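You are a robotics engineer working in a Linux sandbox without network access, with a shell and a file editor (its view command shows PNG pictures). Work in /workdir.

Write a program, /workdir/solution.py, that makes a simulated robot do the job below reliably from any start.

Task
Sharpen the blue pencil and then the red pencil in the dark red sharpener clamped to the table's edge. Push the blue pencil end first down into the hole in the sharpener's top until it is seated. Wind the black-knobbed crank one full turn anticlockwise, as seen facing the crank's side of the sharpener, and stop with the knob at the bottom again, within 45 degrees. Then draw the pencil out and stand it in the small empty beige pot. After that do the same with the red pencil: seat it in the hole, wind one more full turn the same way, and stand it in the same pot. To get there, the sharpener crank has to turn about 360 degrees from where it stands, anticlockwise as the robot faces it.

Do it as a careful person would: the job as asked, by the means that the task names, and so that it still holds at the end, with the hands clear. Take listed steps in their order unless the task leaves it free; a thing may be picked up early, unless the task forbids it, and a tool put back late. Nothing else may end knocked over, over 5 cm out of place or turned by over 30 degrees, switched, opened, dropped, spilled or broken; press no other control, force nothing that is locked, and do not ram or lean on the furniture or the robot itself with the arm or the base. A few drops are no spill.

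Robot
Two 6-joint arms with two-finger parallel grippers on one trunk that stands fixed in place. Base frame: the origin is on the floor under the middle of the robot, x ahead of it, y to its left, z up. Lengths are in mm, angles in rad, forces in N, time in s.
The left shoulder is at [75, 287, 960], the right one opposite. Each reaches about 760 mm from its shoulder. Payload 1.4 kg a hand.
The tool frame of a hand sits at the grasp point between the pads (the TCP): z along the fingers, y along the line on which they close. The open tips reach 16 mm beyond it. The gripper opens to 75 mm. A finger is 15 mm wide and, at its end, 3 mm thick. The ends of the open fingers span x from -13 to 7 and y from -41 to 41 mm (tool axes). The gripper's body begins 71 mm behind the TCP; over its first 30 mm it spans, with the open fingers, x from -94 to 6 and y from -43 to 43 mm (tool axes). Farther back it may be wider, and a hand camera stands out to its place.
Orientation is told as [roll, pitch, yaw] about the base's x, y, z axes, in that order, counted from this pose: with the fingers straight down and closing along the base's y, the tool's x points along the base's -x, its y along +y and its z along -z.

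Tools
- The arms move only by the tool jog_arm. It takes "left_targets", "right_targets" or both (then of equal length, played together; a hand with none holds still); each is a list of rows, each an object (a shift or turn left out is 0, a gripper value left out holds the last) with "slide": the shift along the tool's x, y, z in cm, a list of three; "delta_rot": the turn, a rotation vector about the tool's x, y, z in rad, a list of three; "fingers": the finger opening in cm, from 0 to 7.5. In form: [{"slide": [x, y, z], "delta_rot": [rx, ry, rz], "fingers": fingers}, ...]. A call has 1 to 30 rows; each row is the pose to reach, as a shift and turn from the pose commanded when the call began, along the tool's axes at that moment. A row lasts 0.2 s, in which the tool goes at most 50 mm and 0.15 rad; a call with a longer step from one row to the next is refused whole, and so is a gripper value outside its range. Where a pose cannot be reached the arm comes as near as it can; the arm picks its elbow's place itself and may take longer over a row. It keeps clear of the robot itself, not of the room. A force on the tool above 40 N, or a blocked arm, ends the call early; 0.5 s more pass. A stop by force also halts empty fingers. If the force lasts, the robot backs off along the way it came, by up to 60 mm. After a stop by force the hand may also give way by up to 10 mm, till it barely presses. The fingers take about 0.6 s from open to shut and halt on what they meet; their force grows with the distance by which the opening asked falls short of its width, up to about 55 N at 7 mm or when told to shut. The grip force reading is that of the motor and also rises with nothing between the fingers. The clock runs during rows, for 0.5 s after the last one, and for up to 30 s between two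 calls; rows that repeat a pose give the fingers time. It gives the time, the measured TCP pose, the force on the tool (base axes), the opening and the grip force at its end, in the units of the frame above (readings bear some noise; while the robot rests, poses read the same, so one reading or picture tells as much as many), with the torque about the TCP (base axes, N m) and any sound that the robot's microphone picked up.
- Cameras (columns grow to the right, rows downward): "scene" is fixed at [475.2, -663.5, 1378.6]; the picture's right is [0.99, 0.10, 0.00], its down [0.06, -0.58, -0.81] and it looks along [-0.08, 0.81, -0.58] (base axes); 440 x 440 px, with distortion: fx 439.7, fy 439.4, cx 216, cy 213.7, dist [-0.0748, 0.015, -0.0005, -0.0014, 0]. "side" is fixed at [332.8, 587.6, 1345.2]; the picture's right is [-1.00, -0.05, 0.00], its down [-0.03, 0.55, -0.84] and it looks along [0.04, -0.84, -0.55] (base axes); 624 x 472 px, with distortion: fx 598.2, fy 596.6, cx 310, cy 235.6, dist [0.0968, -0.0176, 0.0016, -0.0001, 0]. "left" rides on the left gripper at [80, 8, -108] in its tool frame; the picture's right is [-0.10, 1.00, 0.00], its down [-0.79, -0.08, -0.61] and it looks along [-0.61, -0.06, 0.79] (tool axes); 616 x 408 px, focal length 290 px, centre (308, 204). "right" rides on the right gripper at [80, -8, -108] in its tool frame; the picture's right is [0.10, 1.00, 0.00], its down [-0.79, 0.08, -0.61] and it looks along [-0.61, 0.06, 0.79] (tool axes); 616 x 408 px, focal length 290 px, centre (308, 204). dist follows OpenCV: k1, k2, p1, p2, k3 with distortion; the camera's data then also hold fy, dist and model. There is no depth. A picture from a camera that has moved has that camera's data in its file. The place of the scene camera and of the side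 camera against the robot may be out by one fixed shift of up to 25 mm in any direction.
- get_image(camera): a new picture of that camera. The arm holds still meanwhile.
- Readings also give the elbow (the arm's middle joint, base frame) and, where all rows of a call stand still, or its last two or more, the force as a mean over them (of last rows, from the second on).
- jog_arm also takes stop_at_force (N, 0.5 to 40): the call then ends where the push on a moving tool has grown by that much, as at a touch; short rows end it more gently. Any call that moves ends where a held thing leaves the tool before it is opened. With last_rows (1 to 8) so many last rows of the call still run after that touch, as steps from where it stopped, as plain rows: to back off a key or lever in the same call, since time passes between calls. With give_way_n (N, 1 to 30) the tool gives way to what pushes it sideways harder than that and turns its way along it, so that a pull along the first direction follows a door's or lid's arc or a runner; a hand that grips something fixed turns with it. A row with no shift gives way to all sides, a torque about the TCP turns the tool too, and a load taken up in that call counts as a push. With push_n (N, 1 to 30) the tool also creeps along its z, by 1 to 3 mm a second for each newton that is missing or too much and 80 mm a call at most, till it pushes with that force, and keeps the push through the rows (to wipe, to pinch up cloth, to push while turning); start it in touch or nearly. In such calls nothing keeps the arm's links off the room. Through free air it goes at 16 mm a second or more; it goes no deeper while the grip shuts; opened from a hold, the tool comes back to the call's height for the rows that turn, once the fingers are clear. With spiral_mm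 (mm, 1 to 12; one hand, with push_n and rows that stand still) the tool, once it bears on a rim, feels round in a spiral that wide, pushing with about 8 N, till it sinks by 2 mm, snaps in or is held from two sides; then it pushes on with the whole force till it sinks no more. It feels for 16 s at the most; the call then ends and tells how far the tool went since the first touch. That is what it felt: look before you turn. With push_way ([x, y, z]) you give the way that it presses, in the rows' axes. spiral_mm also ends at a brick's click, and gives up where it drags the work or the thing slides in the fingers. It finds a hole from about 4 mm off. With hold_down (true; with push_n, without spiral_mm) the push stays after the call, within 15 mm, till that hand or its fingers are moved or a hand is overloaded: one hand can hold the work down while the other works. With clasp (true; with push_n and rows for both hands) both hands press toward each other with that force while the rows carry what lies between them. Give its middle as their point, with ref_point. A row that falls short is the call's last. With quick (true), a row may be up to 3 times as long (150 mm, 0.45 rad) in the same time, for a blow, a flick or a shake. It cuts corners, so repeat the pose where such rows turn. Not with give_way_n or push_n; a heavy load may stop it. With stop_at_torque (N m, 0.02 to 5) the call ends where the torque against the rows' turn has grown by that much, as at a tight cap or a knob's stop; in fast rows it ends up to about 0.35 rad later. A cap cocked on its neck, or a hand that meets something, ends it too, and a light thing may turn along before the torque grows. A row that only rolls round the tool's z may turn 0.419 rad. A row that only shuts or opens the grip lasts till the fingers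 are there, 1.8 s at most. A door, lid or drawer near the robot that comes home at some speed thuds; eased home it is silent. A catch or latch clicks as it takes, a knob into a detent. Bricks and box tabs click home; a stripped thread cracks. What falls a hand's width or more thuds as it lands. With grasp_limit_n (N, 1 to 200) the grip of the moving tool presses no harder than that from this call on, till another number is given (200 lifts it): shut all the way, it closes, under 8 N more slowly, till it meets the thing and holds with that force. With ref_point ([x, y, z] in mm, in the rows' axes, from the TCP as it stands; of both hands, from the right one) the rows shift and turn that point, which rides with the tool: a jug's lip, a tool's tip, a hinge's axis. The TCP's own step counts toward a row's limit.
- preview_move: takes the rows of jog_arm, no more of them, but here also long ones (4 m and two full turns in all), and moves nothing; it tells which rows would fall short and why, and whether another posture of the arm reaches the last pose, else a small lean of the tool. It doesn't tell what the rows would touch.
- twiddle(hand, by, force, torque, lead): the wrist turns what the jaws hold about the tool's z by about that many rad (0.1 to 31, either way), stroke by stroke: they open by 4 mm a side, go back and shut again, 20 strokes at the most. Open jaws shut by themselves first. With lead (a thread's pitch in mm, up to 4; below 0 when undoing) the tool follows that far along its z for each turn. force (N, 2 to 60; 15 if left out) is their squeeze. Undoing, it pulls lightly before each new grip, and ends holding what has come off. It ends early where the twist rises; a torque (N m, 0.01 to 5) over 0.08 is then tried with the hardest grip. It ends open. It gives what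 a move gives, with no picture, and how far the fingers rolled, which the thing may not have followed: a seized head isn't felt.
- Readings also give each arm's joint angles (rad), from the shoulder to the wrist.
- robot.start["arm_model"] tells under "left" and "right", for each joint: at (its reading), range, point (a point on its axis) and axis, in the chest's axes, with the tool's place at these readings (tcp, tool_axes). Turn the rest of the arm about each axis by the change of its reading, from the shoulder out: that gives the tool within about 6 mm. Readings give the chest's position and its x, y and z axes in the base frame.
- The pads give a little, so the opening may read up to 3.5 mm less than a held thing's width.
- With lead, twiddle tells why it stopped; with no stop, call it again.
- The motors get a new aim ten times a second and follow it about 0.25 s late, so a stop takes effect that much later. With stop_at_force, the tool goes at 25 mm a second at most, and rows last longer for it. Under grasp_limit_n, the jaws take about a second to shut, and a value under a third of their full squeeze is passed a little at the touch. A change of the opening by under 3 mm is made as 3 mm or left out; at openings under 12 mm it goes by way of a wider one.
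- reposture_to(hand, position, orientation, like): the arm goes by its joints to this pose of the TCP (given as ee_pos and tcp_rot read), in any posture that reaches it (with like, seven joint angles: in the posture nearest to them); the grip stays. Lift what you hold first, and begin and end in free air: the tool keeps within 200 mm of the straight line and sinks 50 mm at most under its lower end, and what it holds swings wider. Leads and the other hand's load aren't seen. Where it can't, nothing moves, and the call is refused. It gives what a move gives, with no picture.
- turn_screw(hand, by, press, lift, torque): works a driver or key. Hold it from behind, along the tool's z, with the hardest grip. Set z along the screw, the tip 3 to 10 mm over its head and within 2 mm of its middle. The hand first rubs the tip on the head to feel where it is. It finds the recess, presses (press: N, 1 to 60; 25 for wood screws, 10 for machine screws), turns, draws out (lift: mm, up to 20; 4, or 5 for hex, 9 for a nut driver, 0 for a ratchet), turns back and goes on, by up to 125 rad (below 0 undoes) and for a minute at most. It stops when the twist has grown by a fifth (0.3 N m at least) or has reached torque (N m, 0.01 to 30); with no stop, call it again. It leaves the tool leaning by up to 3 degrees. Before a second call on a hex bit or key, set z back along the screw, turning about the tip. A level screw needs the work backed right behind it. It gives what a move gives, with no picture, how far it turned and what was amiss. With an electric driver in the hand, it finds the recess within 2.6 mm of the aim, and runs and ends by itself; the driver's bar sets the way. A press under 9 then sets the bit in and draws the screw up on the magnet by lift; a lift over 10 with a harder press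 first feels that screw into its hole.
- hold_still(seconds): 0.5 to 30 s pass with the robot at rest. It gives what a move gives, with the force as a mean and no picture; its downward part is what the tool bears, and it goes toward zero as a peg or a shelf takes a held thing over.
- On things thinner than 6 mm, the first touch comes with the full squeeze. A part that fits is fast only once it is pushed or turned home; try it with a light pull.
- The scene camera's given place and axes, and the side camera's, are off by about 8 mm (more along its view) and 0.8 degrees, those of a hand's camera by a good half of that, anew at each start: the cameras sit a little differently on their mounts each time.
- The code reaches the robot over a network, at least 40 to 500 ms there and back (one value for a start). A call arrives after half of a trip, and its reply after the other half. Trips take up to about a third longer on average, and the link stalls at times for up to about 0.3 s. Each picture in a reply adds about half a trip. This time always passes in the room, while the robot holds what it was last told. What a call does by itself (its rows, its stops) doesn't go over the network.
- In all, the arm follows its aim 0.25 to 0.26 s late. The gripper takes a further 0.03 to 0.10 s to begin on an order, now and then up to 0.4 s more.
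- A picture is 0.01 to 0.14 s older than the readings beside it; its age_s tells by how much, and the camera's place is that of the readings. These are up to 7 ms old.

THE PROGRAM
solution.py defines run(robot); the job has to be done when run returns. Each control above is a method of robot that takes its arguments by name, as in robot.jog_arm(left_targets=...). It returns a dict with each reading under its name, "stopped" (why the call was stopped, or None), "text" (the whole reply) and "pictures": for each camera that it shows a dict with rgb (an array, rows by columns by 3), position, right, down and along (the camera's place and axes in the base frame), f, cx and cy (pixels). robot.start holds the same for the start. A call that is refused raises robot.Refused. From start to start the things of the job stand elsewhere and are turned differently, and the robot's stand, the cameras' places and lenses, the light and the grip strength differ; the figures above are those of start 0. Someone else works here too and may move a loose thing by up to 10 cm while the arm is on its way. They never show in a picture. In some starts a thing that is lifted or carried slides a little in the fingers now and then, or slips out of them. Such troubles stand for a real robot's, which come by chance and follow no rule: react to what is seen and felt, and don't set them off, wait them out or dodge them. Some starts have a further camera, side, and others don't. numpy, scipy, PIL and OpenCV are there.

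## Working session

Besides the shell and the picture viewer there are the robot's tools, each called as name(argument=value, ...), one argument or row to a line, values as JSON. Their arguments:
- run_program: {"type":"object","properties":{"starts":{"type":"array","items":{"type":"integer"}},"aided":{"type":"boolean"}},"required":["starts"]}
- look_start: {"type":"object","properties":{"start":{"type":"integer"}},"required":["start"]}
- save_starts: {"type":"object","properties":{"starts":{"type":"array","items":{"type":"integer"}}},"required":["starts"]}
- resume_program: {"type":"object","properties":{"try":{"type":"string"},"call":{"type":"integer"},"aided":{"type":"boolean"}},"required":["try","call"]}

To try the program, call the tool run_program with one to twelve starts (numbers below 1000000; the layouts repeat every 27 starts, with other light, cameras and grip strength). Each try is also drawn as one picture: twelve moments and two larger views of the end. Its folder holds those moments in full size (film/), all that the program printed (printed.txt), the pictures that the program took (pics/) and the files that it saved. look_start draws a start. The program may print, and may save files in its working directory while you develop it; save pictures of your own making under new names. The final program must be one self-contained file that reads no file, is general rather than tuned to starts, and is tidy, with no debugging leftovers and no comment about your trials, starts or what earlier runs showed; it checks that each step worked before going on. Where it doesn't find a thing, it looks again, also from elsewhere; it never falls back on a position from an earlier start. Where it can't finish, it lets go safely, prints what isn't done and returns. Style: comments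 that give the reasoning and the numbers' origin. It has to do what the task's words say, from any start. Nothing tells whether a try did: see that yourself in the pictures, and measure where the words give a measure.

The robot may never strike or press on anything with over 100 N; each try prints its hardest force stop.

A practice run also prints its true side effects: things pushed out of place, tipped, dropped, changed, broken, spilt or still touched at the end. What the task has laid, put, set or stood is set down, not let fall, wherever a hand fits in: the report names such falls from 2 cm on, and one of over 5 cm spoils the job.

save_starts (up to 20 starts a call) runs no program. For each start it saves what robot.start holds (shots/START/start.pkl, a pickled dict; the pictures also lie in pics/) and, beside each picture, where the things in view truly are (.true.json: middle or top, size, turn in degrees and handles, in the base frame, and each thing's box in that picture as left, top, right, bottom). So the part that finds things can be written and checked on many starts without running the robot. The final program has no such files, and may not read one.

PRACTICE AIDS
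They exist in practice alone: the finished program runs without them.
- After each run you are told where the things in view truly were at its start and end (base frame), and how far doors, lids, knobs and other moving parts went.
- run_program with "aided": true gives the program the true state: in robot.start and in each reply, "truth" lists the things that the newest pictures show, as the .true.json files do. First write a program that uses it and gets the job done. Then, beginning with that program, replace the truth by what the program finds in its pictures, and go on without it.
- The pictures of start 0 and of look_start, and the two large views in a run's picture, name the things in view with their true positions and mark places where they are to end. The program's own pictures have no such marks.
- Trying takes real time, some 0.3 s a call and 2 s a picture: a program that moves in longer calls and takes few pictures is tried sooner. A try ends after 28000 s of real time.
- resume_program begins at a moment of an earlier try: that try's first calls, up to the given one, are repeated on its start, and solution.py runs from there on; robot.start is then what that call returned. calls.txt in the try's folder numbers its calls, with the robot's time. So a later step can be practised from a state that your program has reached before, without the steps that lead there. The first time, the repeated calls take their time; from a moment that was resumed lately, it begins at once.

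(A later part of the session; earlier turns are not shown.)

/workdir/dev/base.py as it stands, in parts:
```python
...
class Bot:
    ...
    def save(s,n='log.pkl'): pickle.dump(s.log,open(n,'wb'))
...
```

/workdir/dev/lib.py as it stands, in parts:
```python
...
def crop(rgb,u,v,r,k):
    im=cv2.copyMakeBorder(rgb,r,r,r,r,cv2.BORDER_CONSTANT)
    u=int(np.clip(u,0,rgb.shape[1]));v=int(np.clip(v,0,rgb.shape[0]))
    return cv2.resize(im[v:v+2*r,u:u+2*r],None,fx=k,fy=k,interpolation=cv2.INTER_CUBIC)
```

View /workdir/runs/033_start135022/film.png

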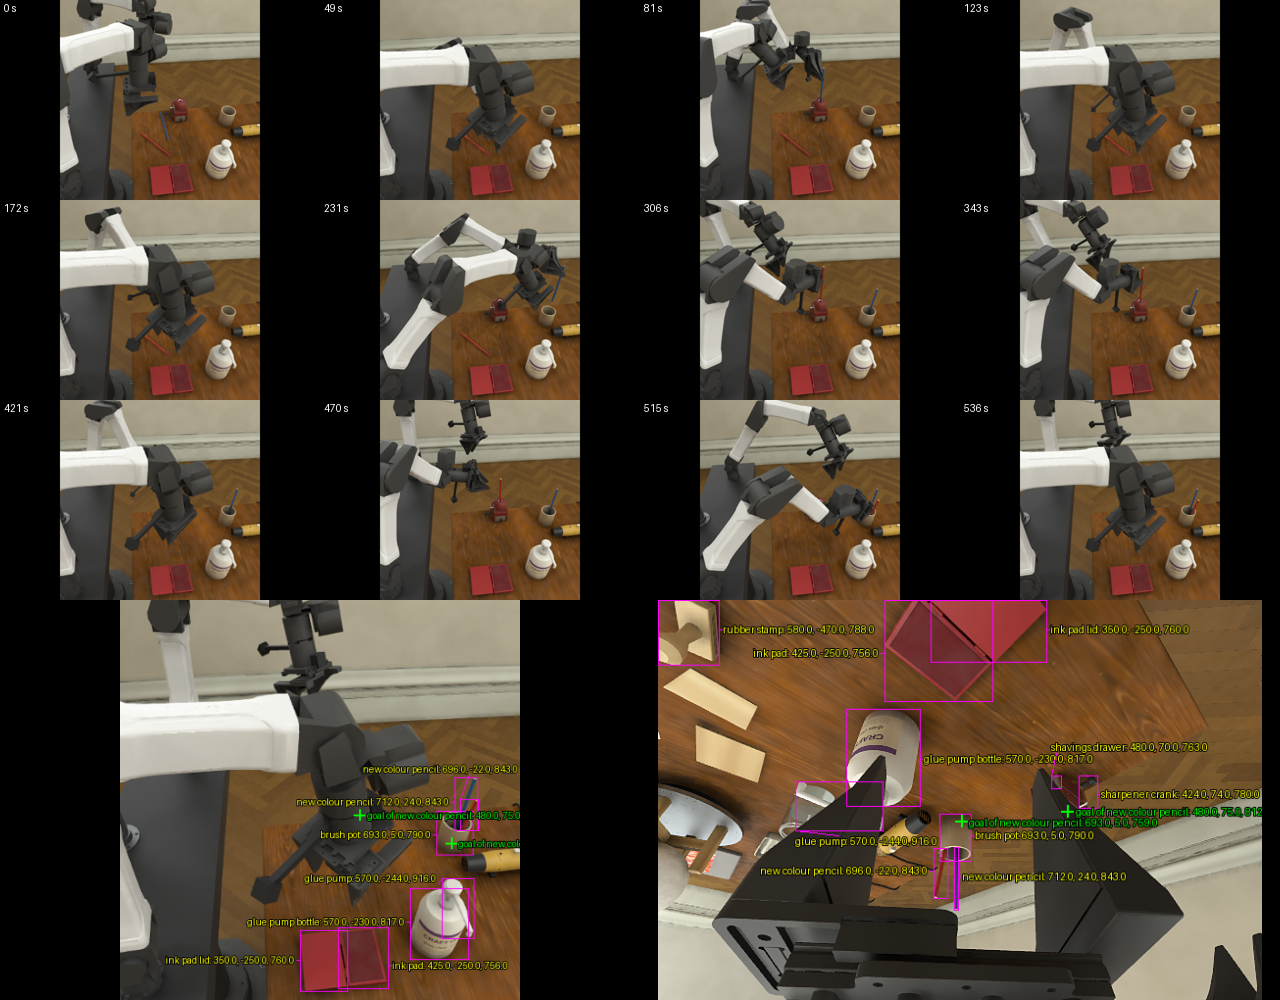

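View /workdir/runs/033_start567219/film.png

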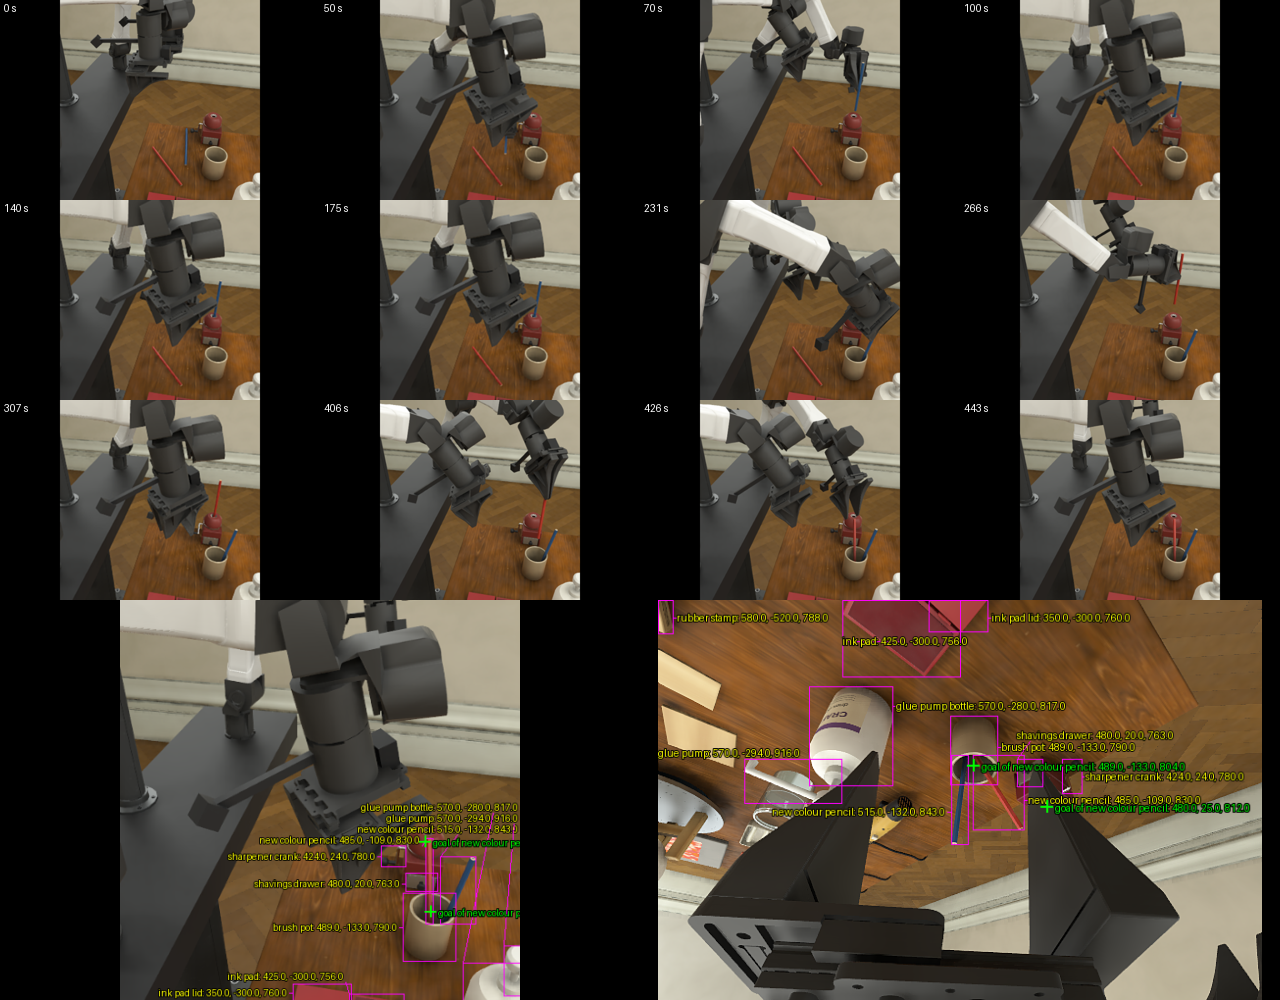

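View /workdir/runs/033_start297106/film.png

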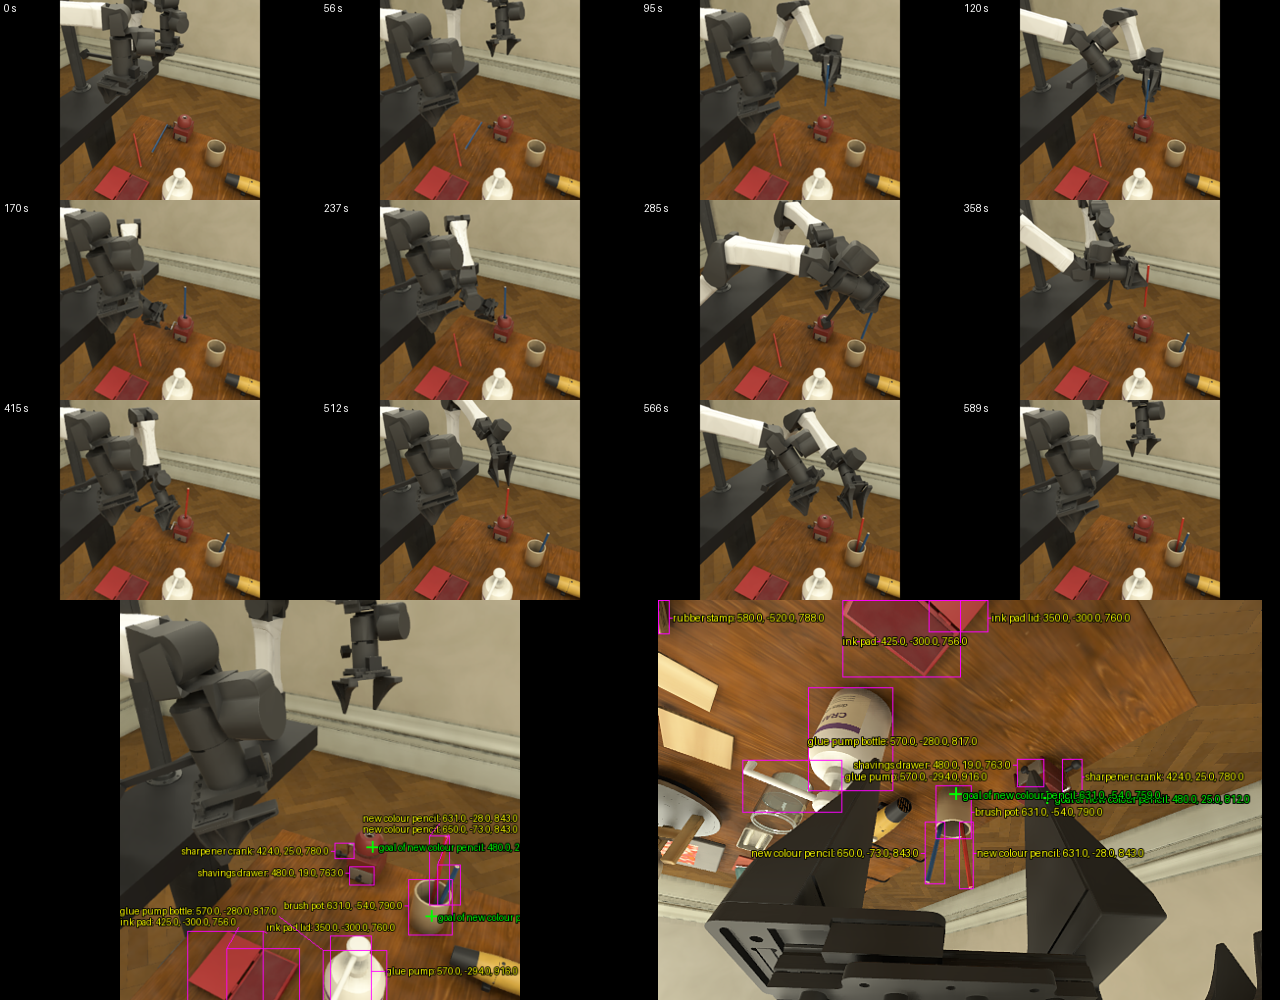

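View /workdir/runs/033_start513191/film.png

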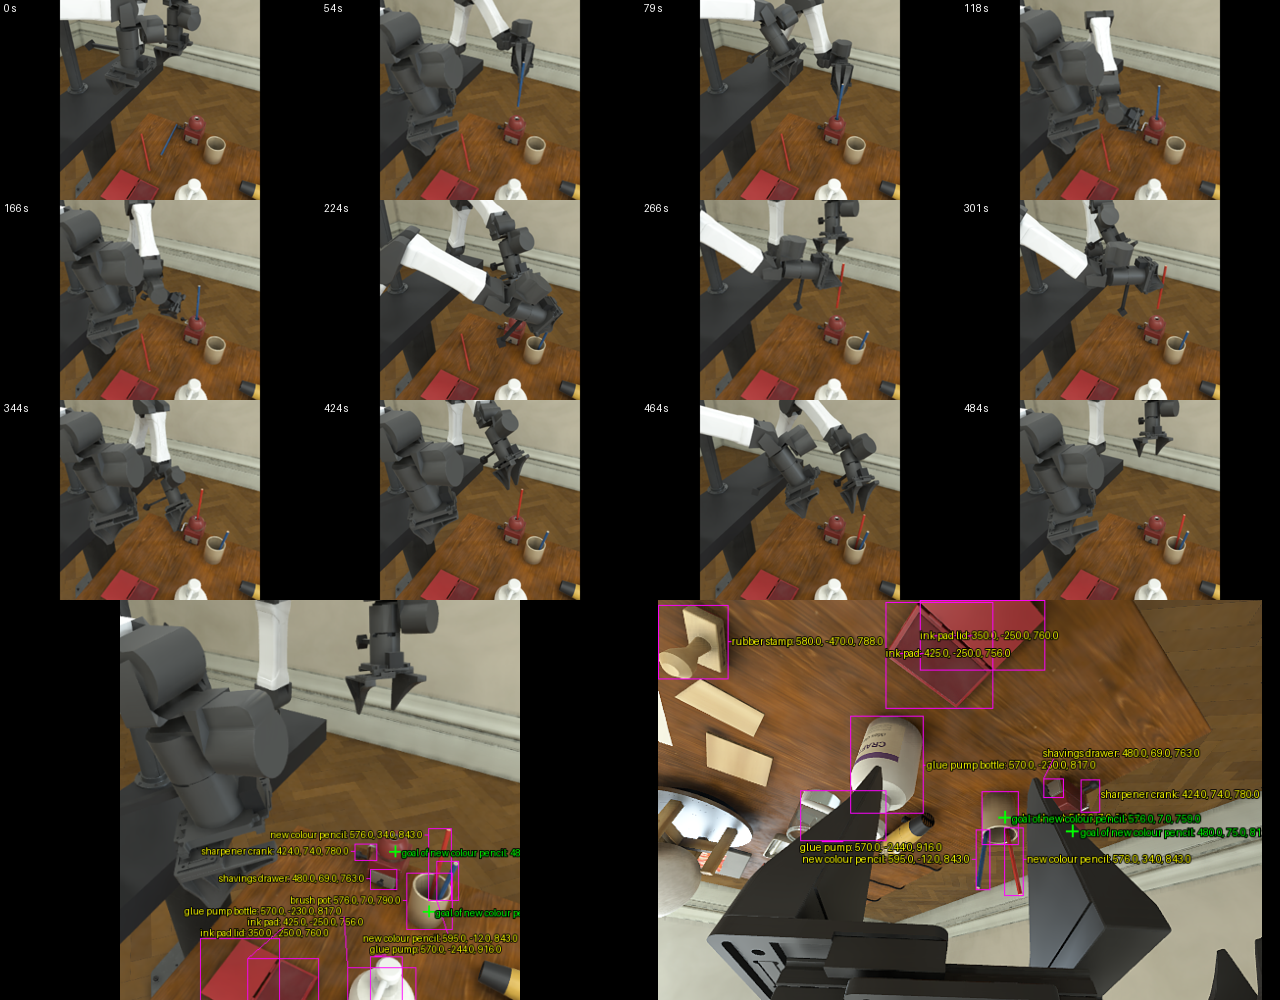

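```bash
cd /workdir/runs; python3 - <<'E'
from PIL import Image, ImageDraw
S=[189050,243078,351134,405135,459163,621247,675275,729303]
for k in range(2):
    M=Image.new('RGB',(1280,1600))
    for i,s in enumerate(S[4*k:4*k+4]):
        im=Image.open(f'033_start{s}/film.png').convert('RGB').crop((0,600,1280,1000))
        ImageDraw.Draw(im).text((5,5),str(s),fill='white')
        M.paste(im,(0,400*i))
    M.save(f'/workdir/dev/ends033_{k}.png')
E
for d in 033_*; do cmp $d/solution.py ../solution.py; done; echo checked
```

```text
checked
```

View /workdir/dev/ends033_0.png

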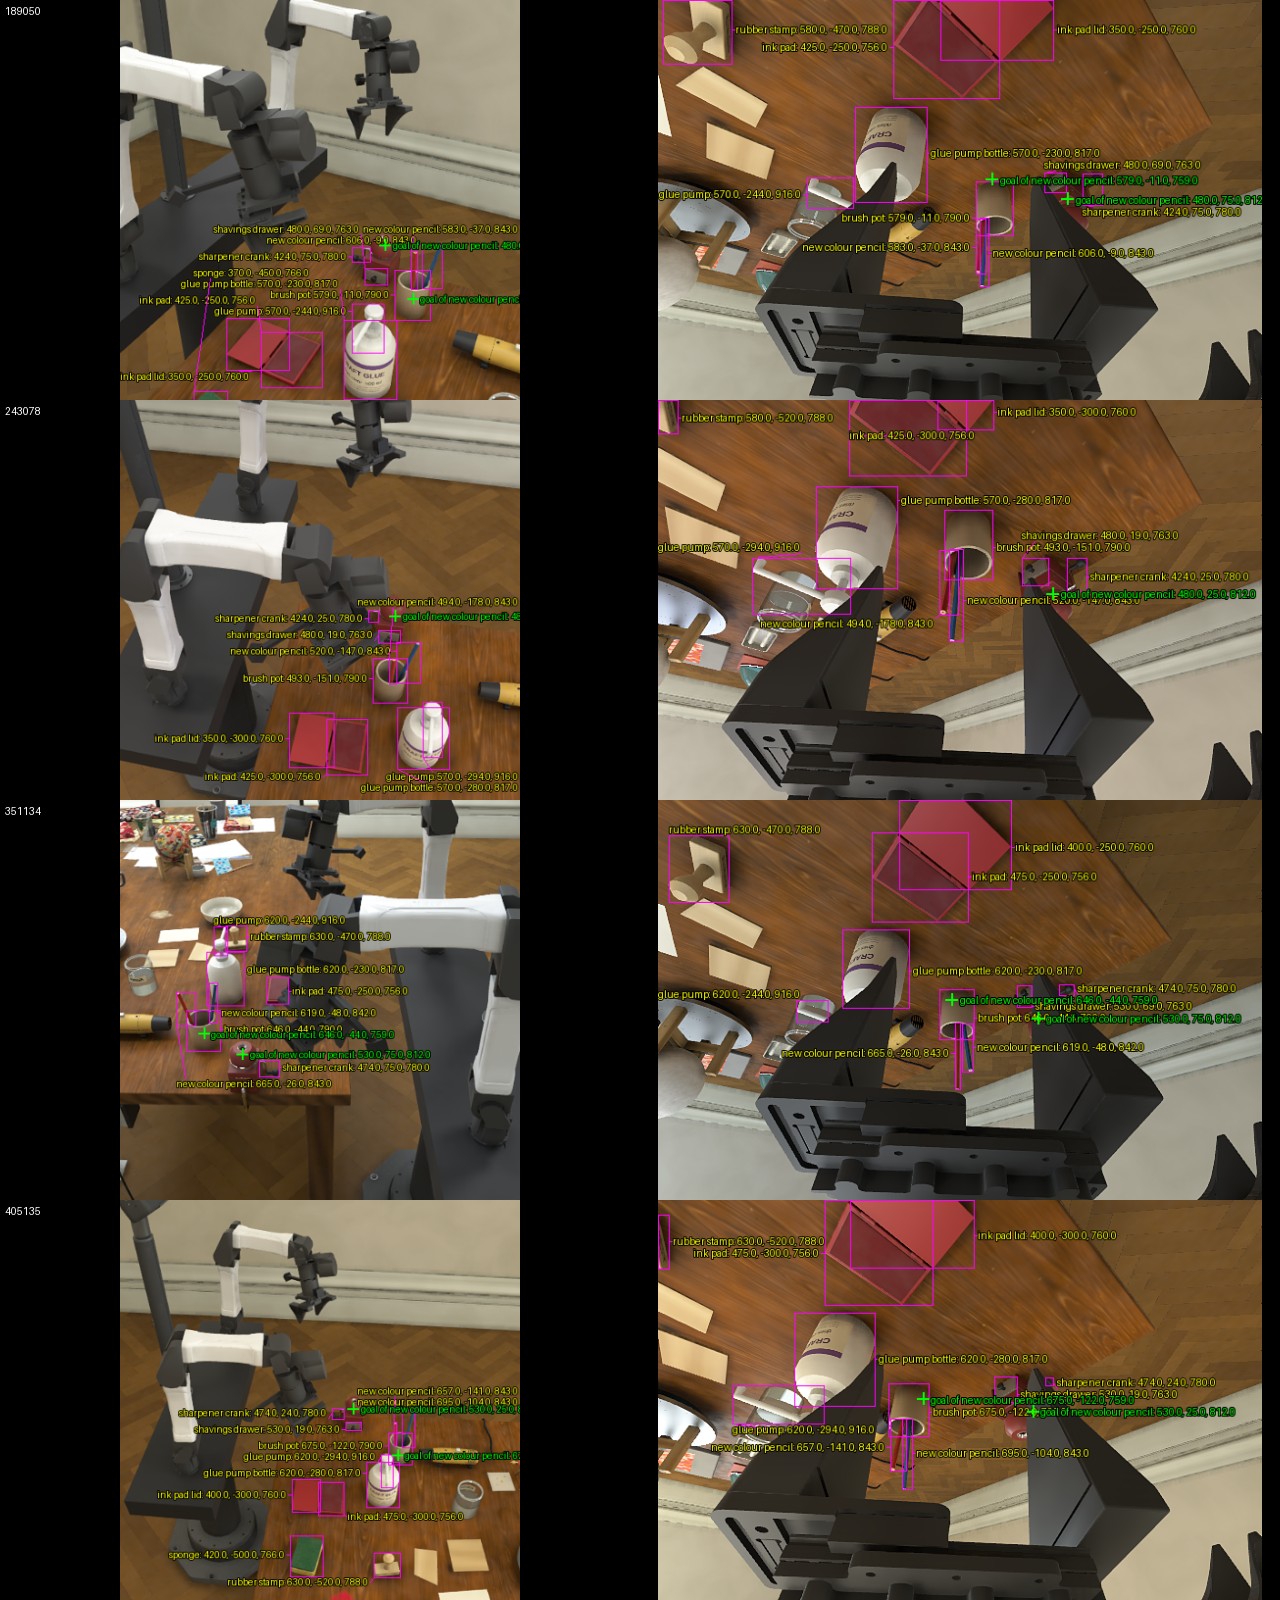

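View /workdir/dev/ends033_1.png

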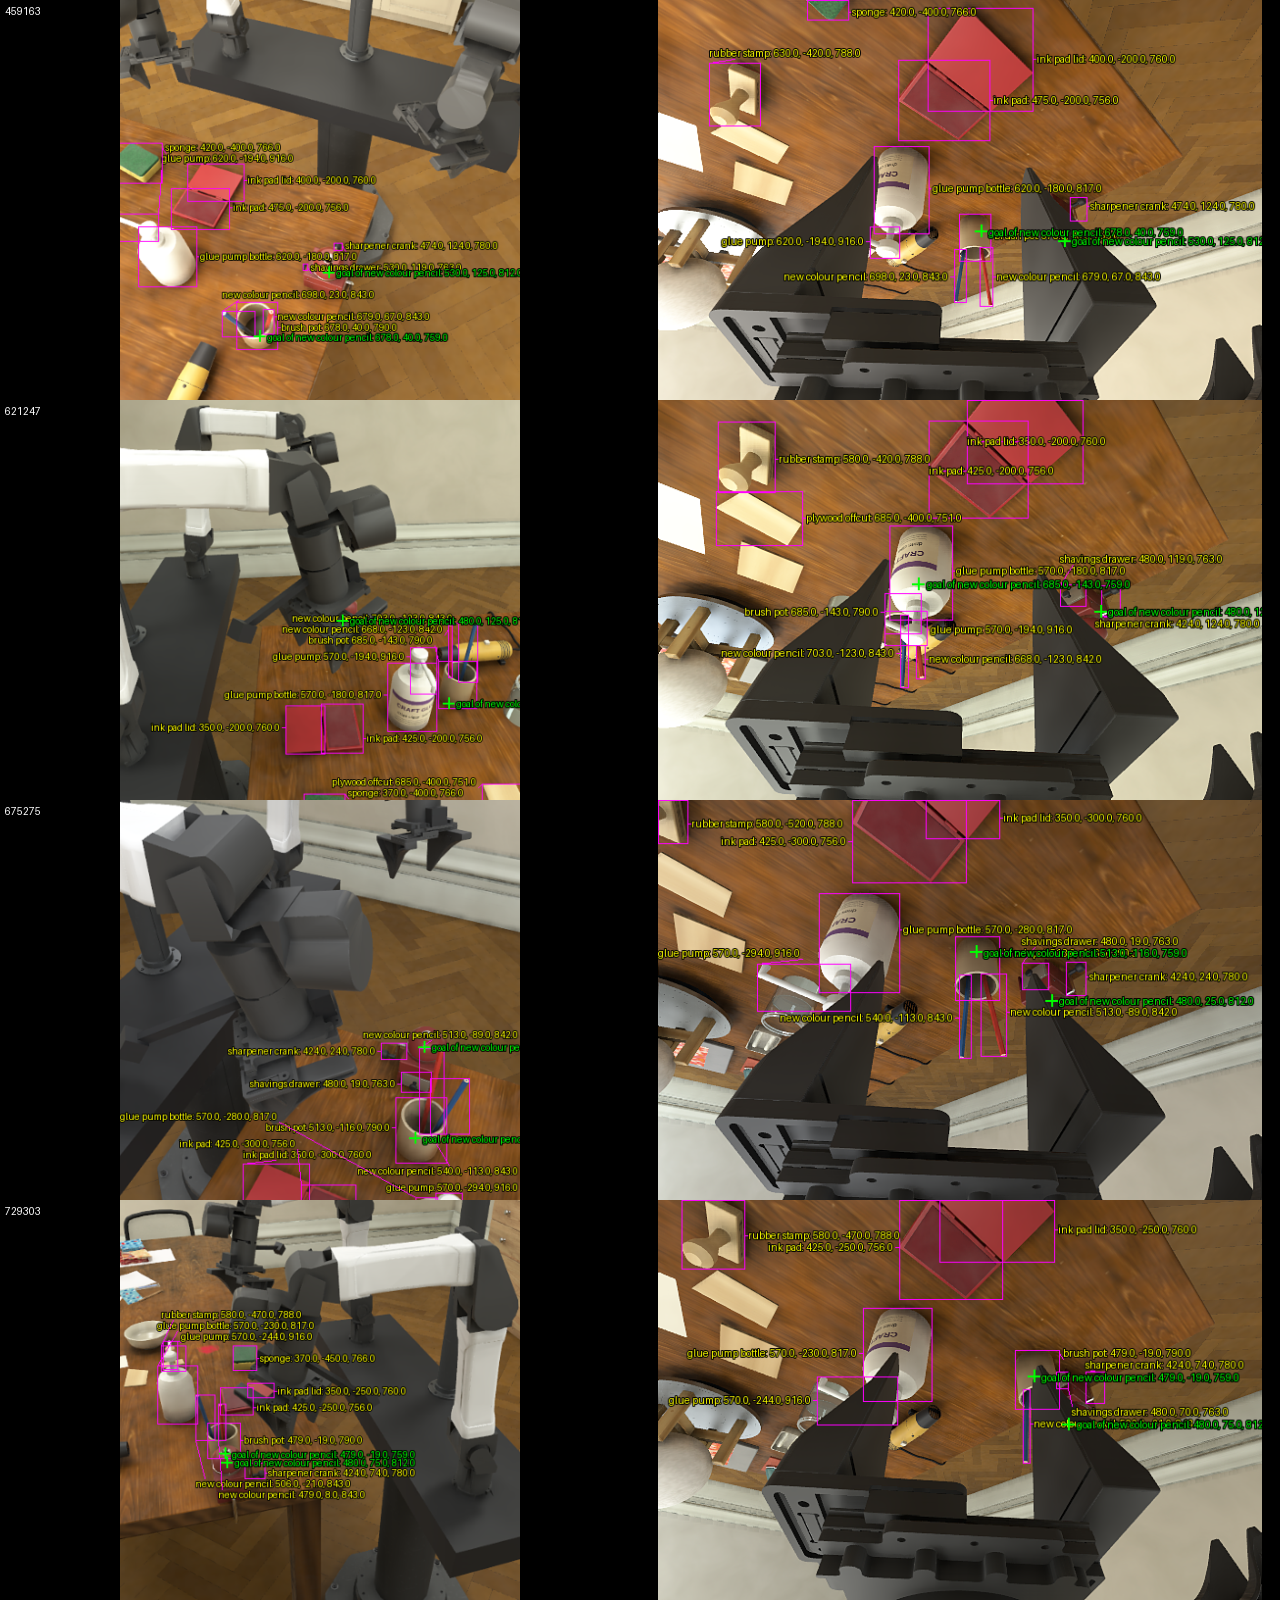

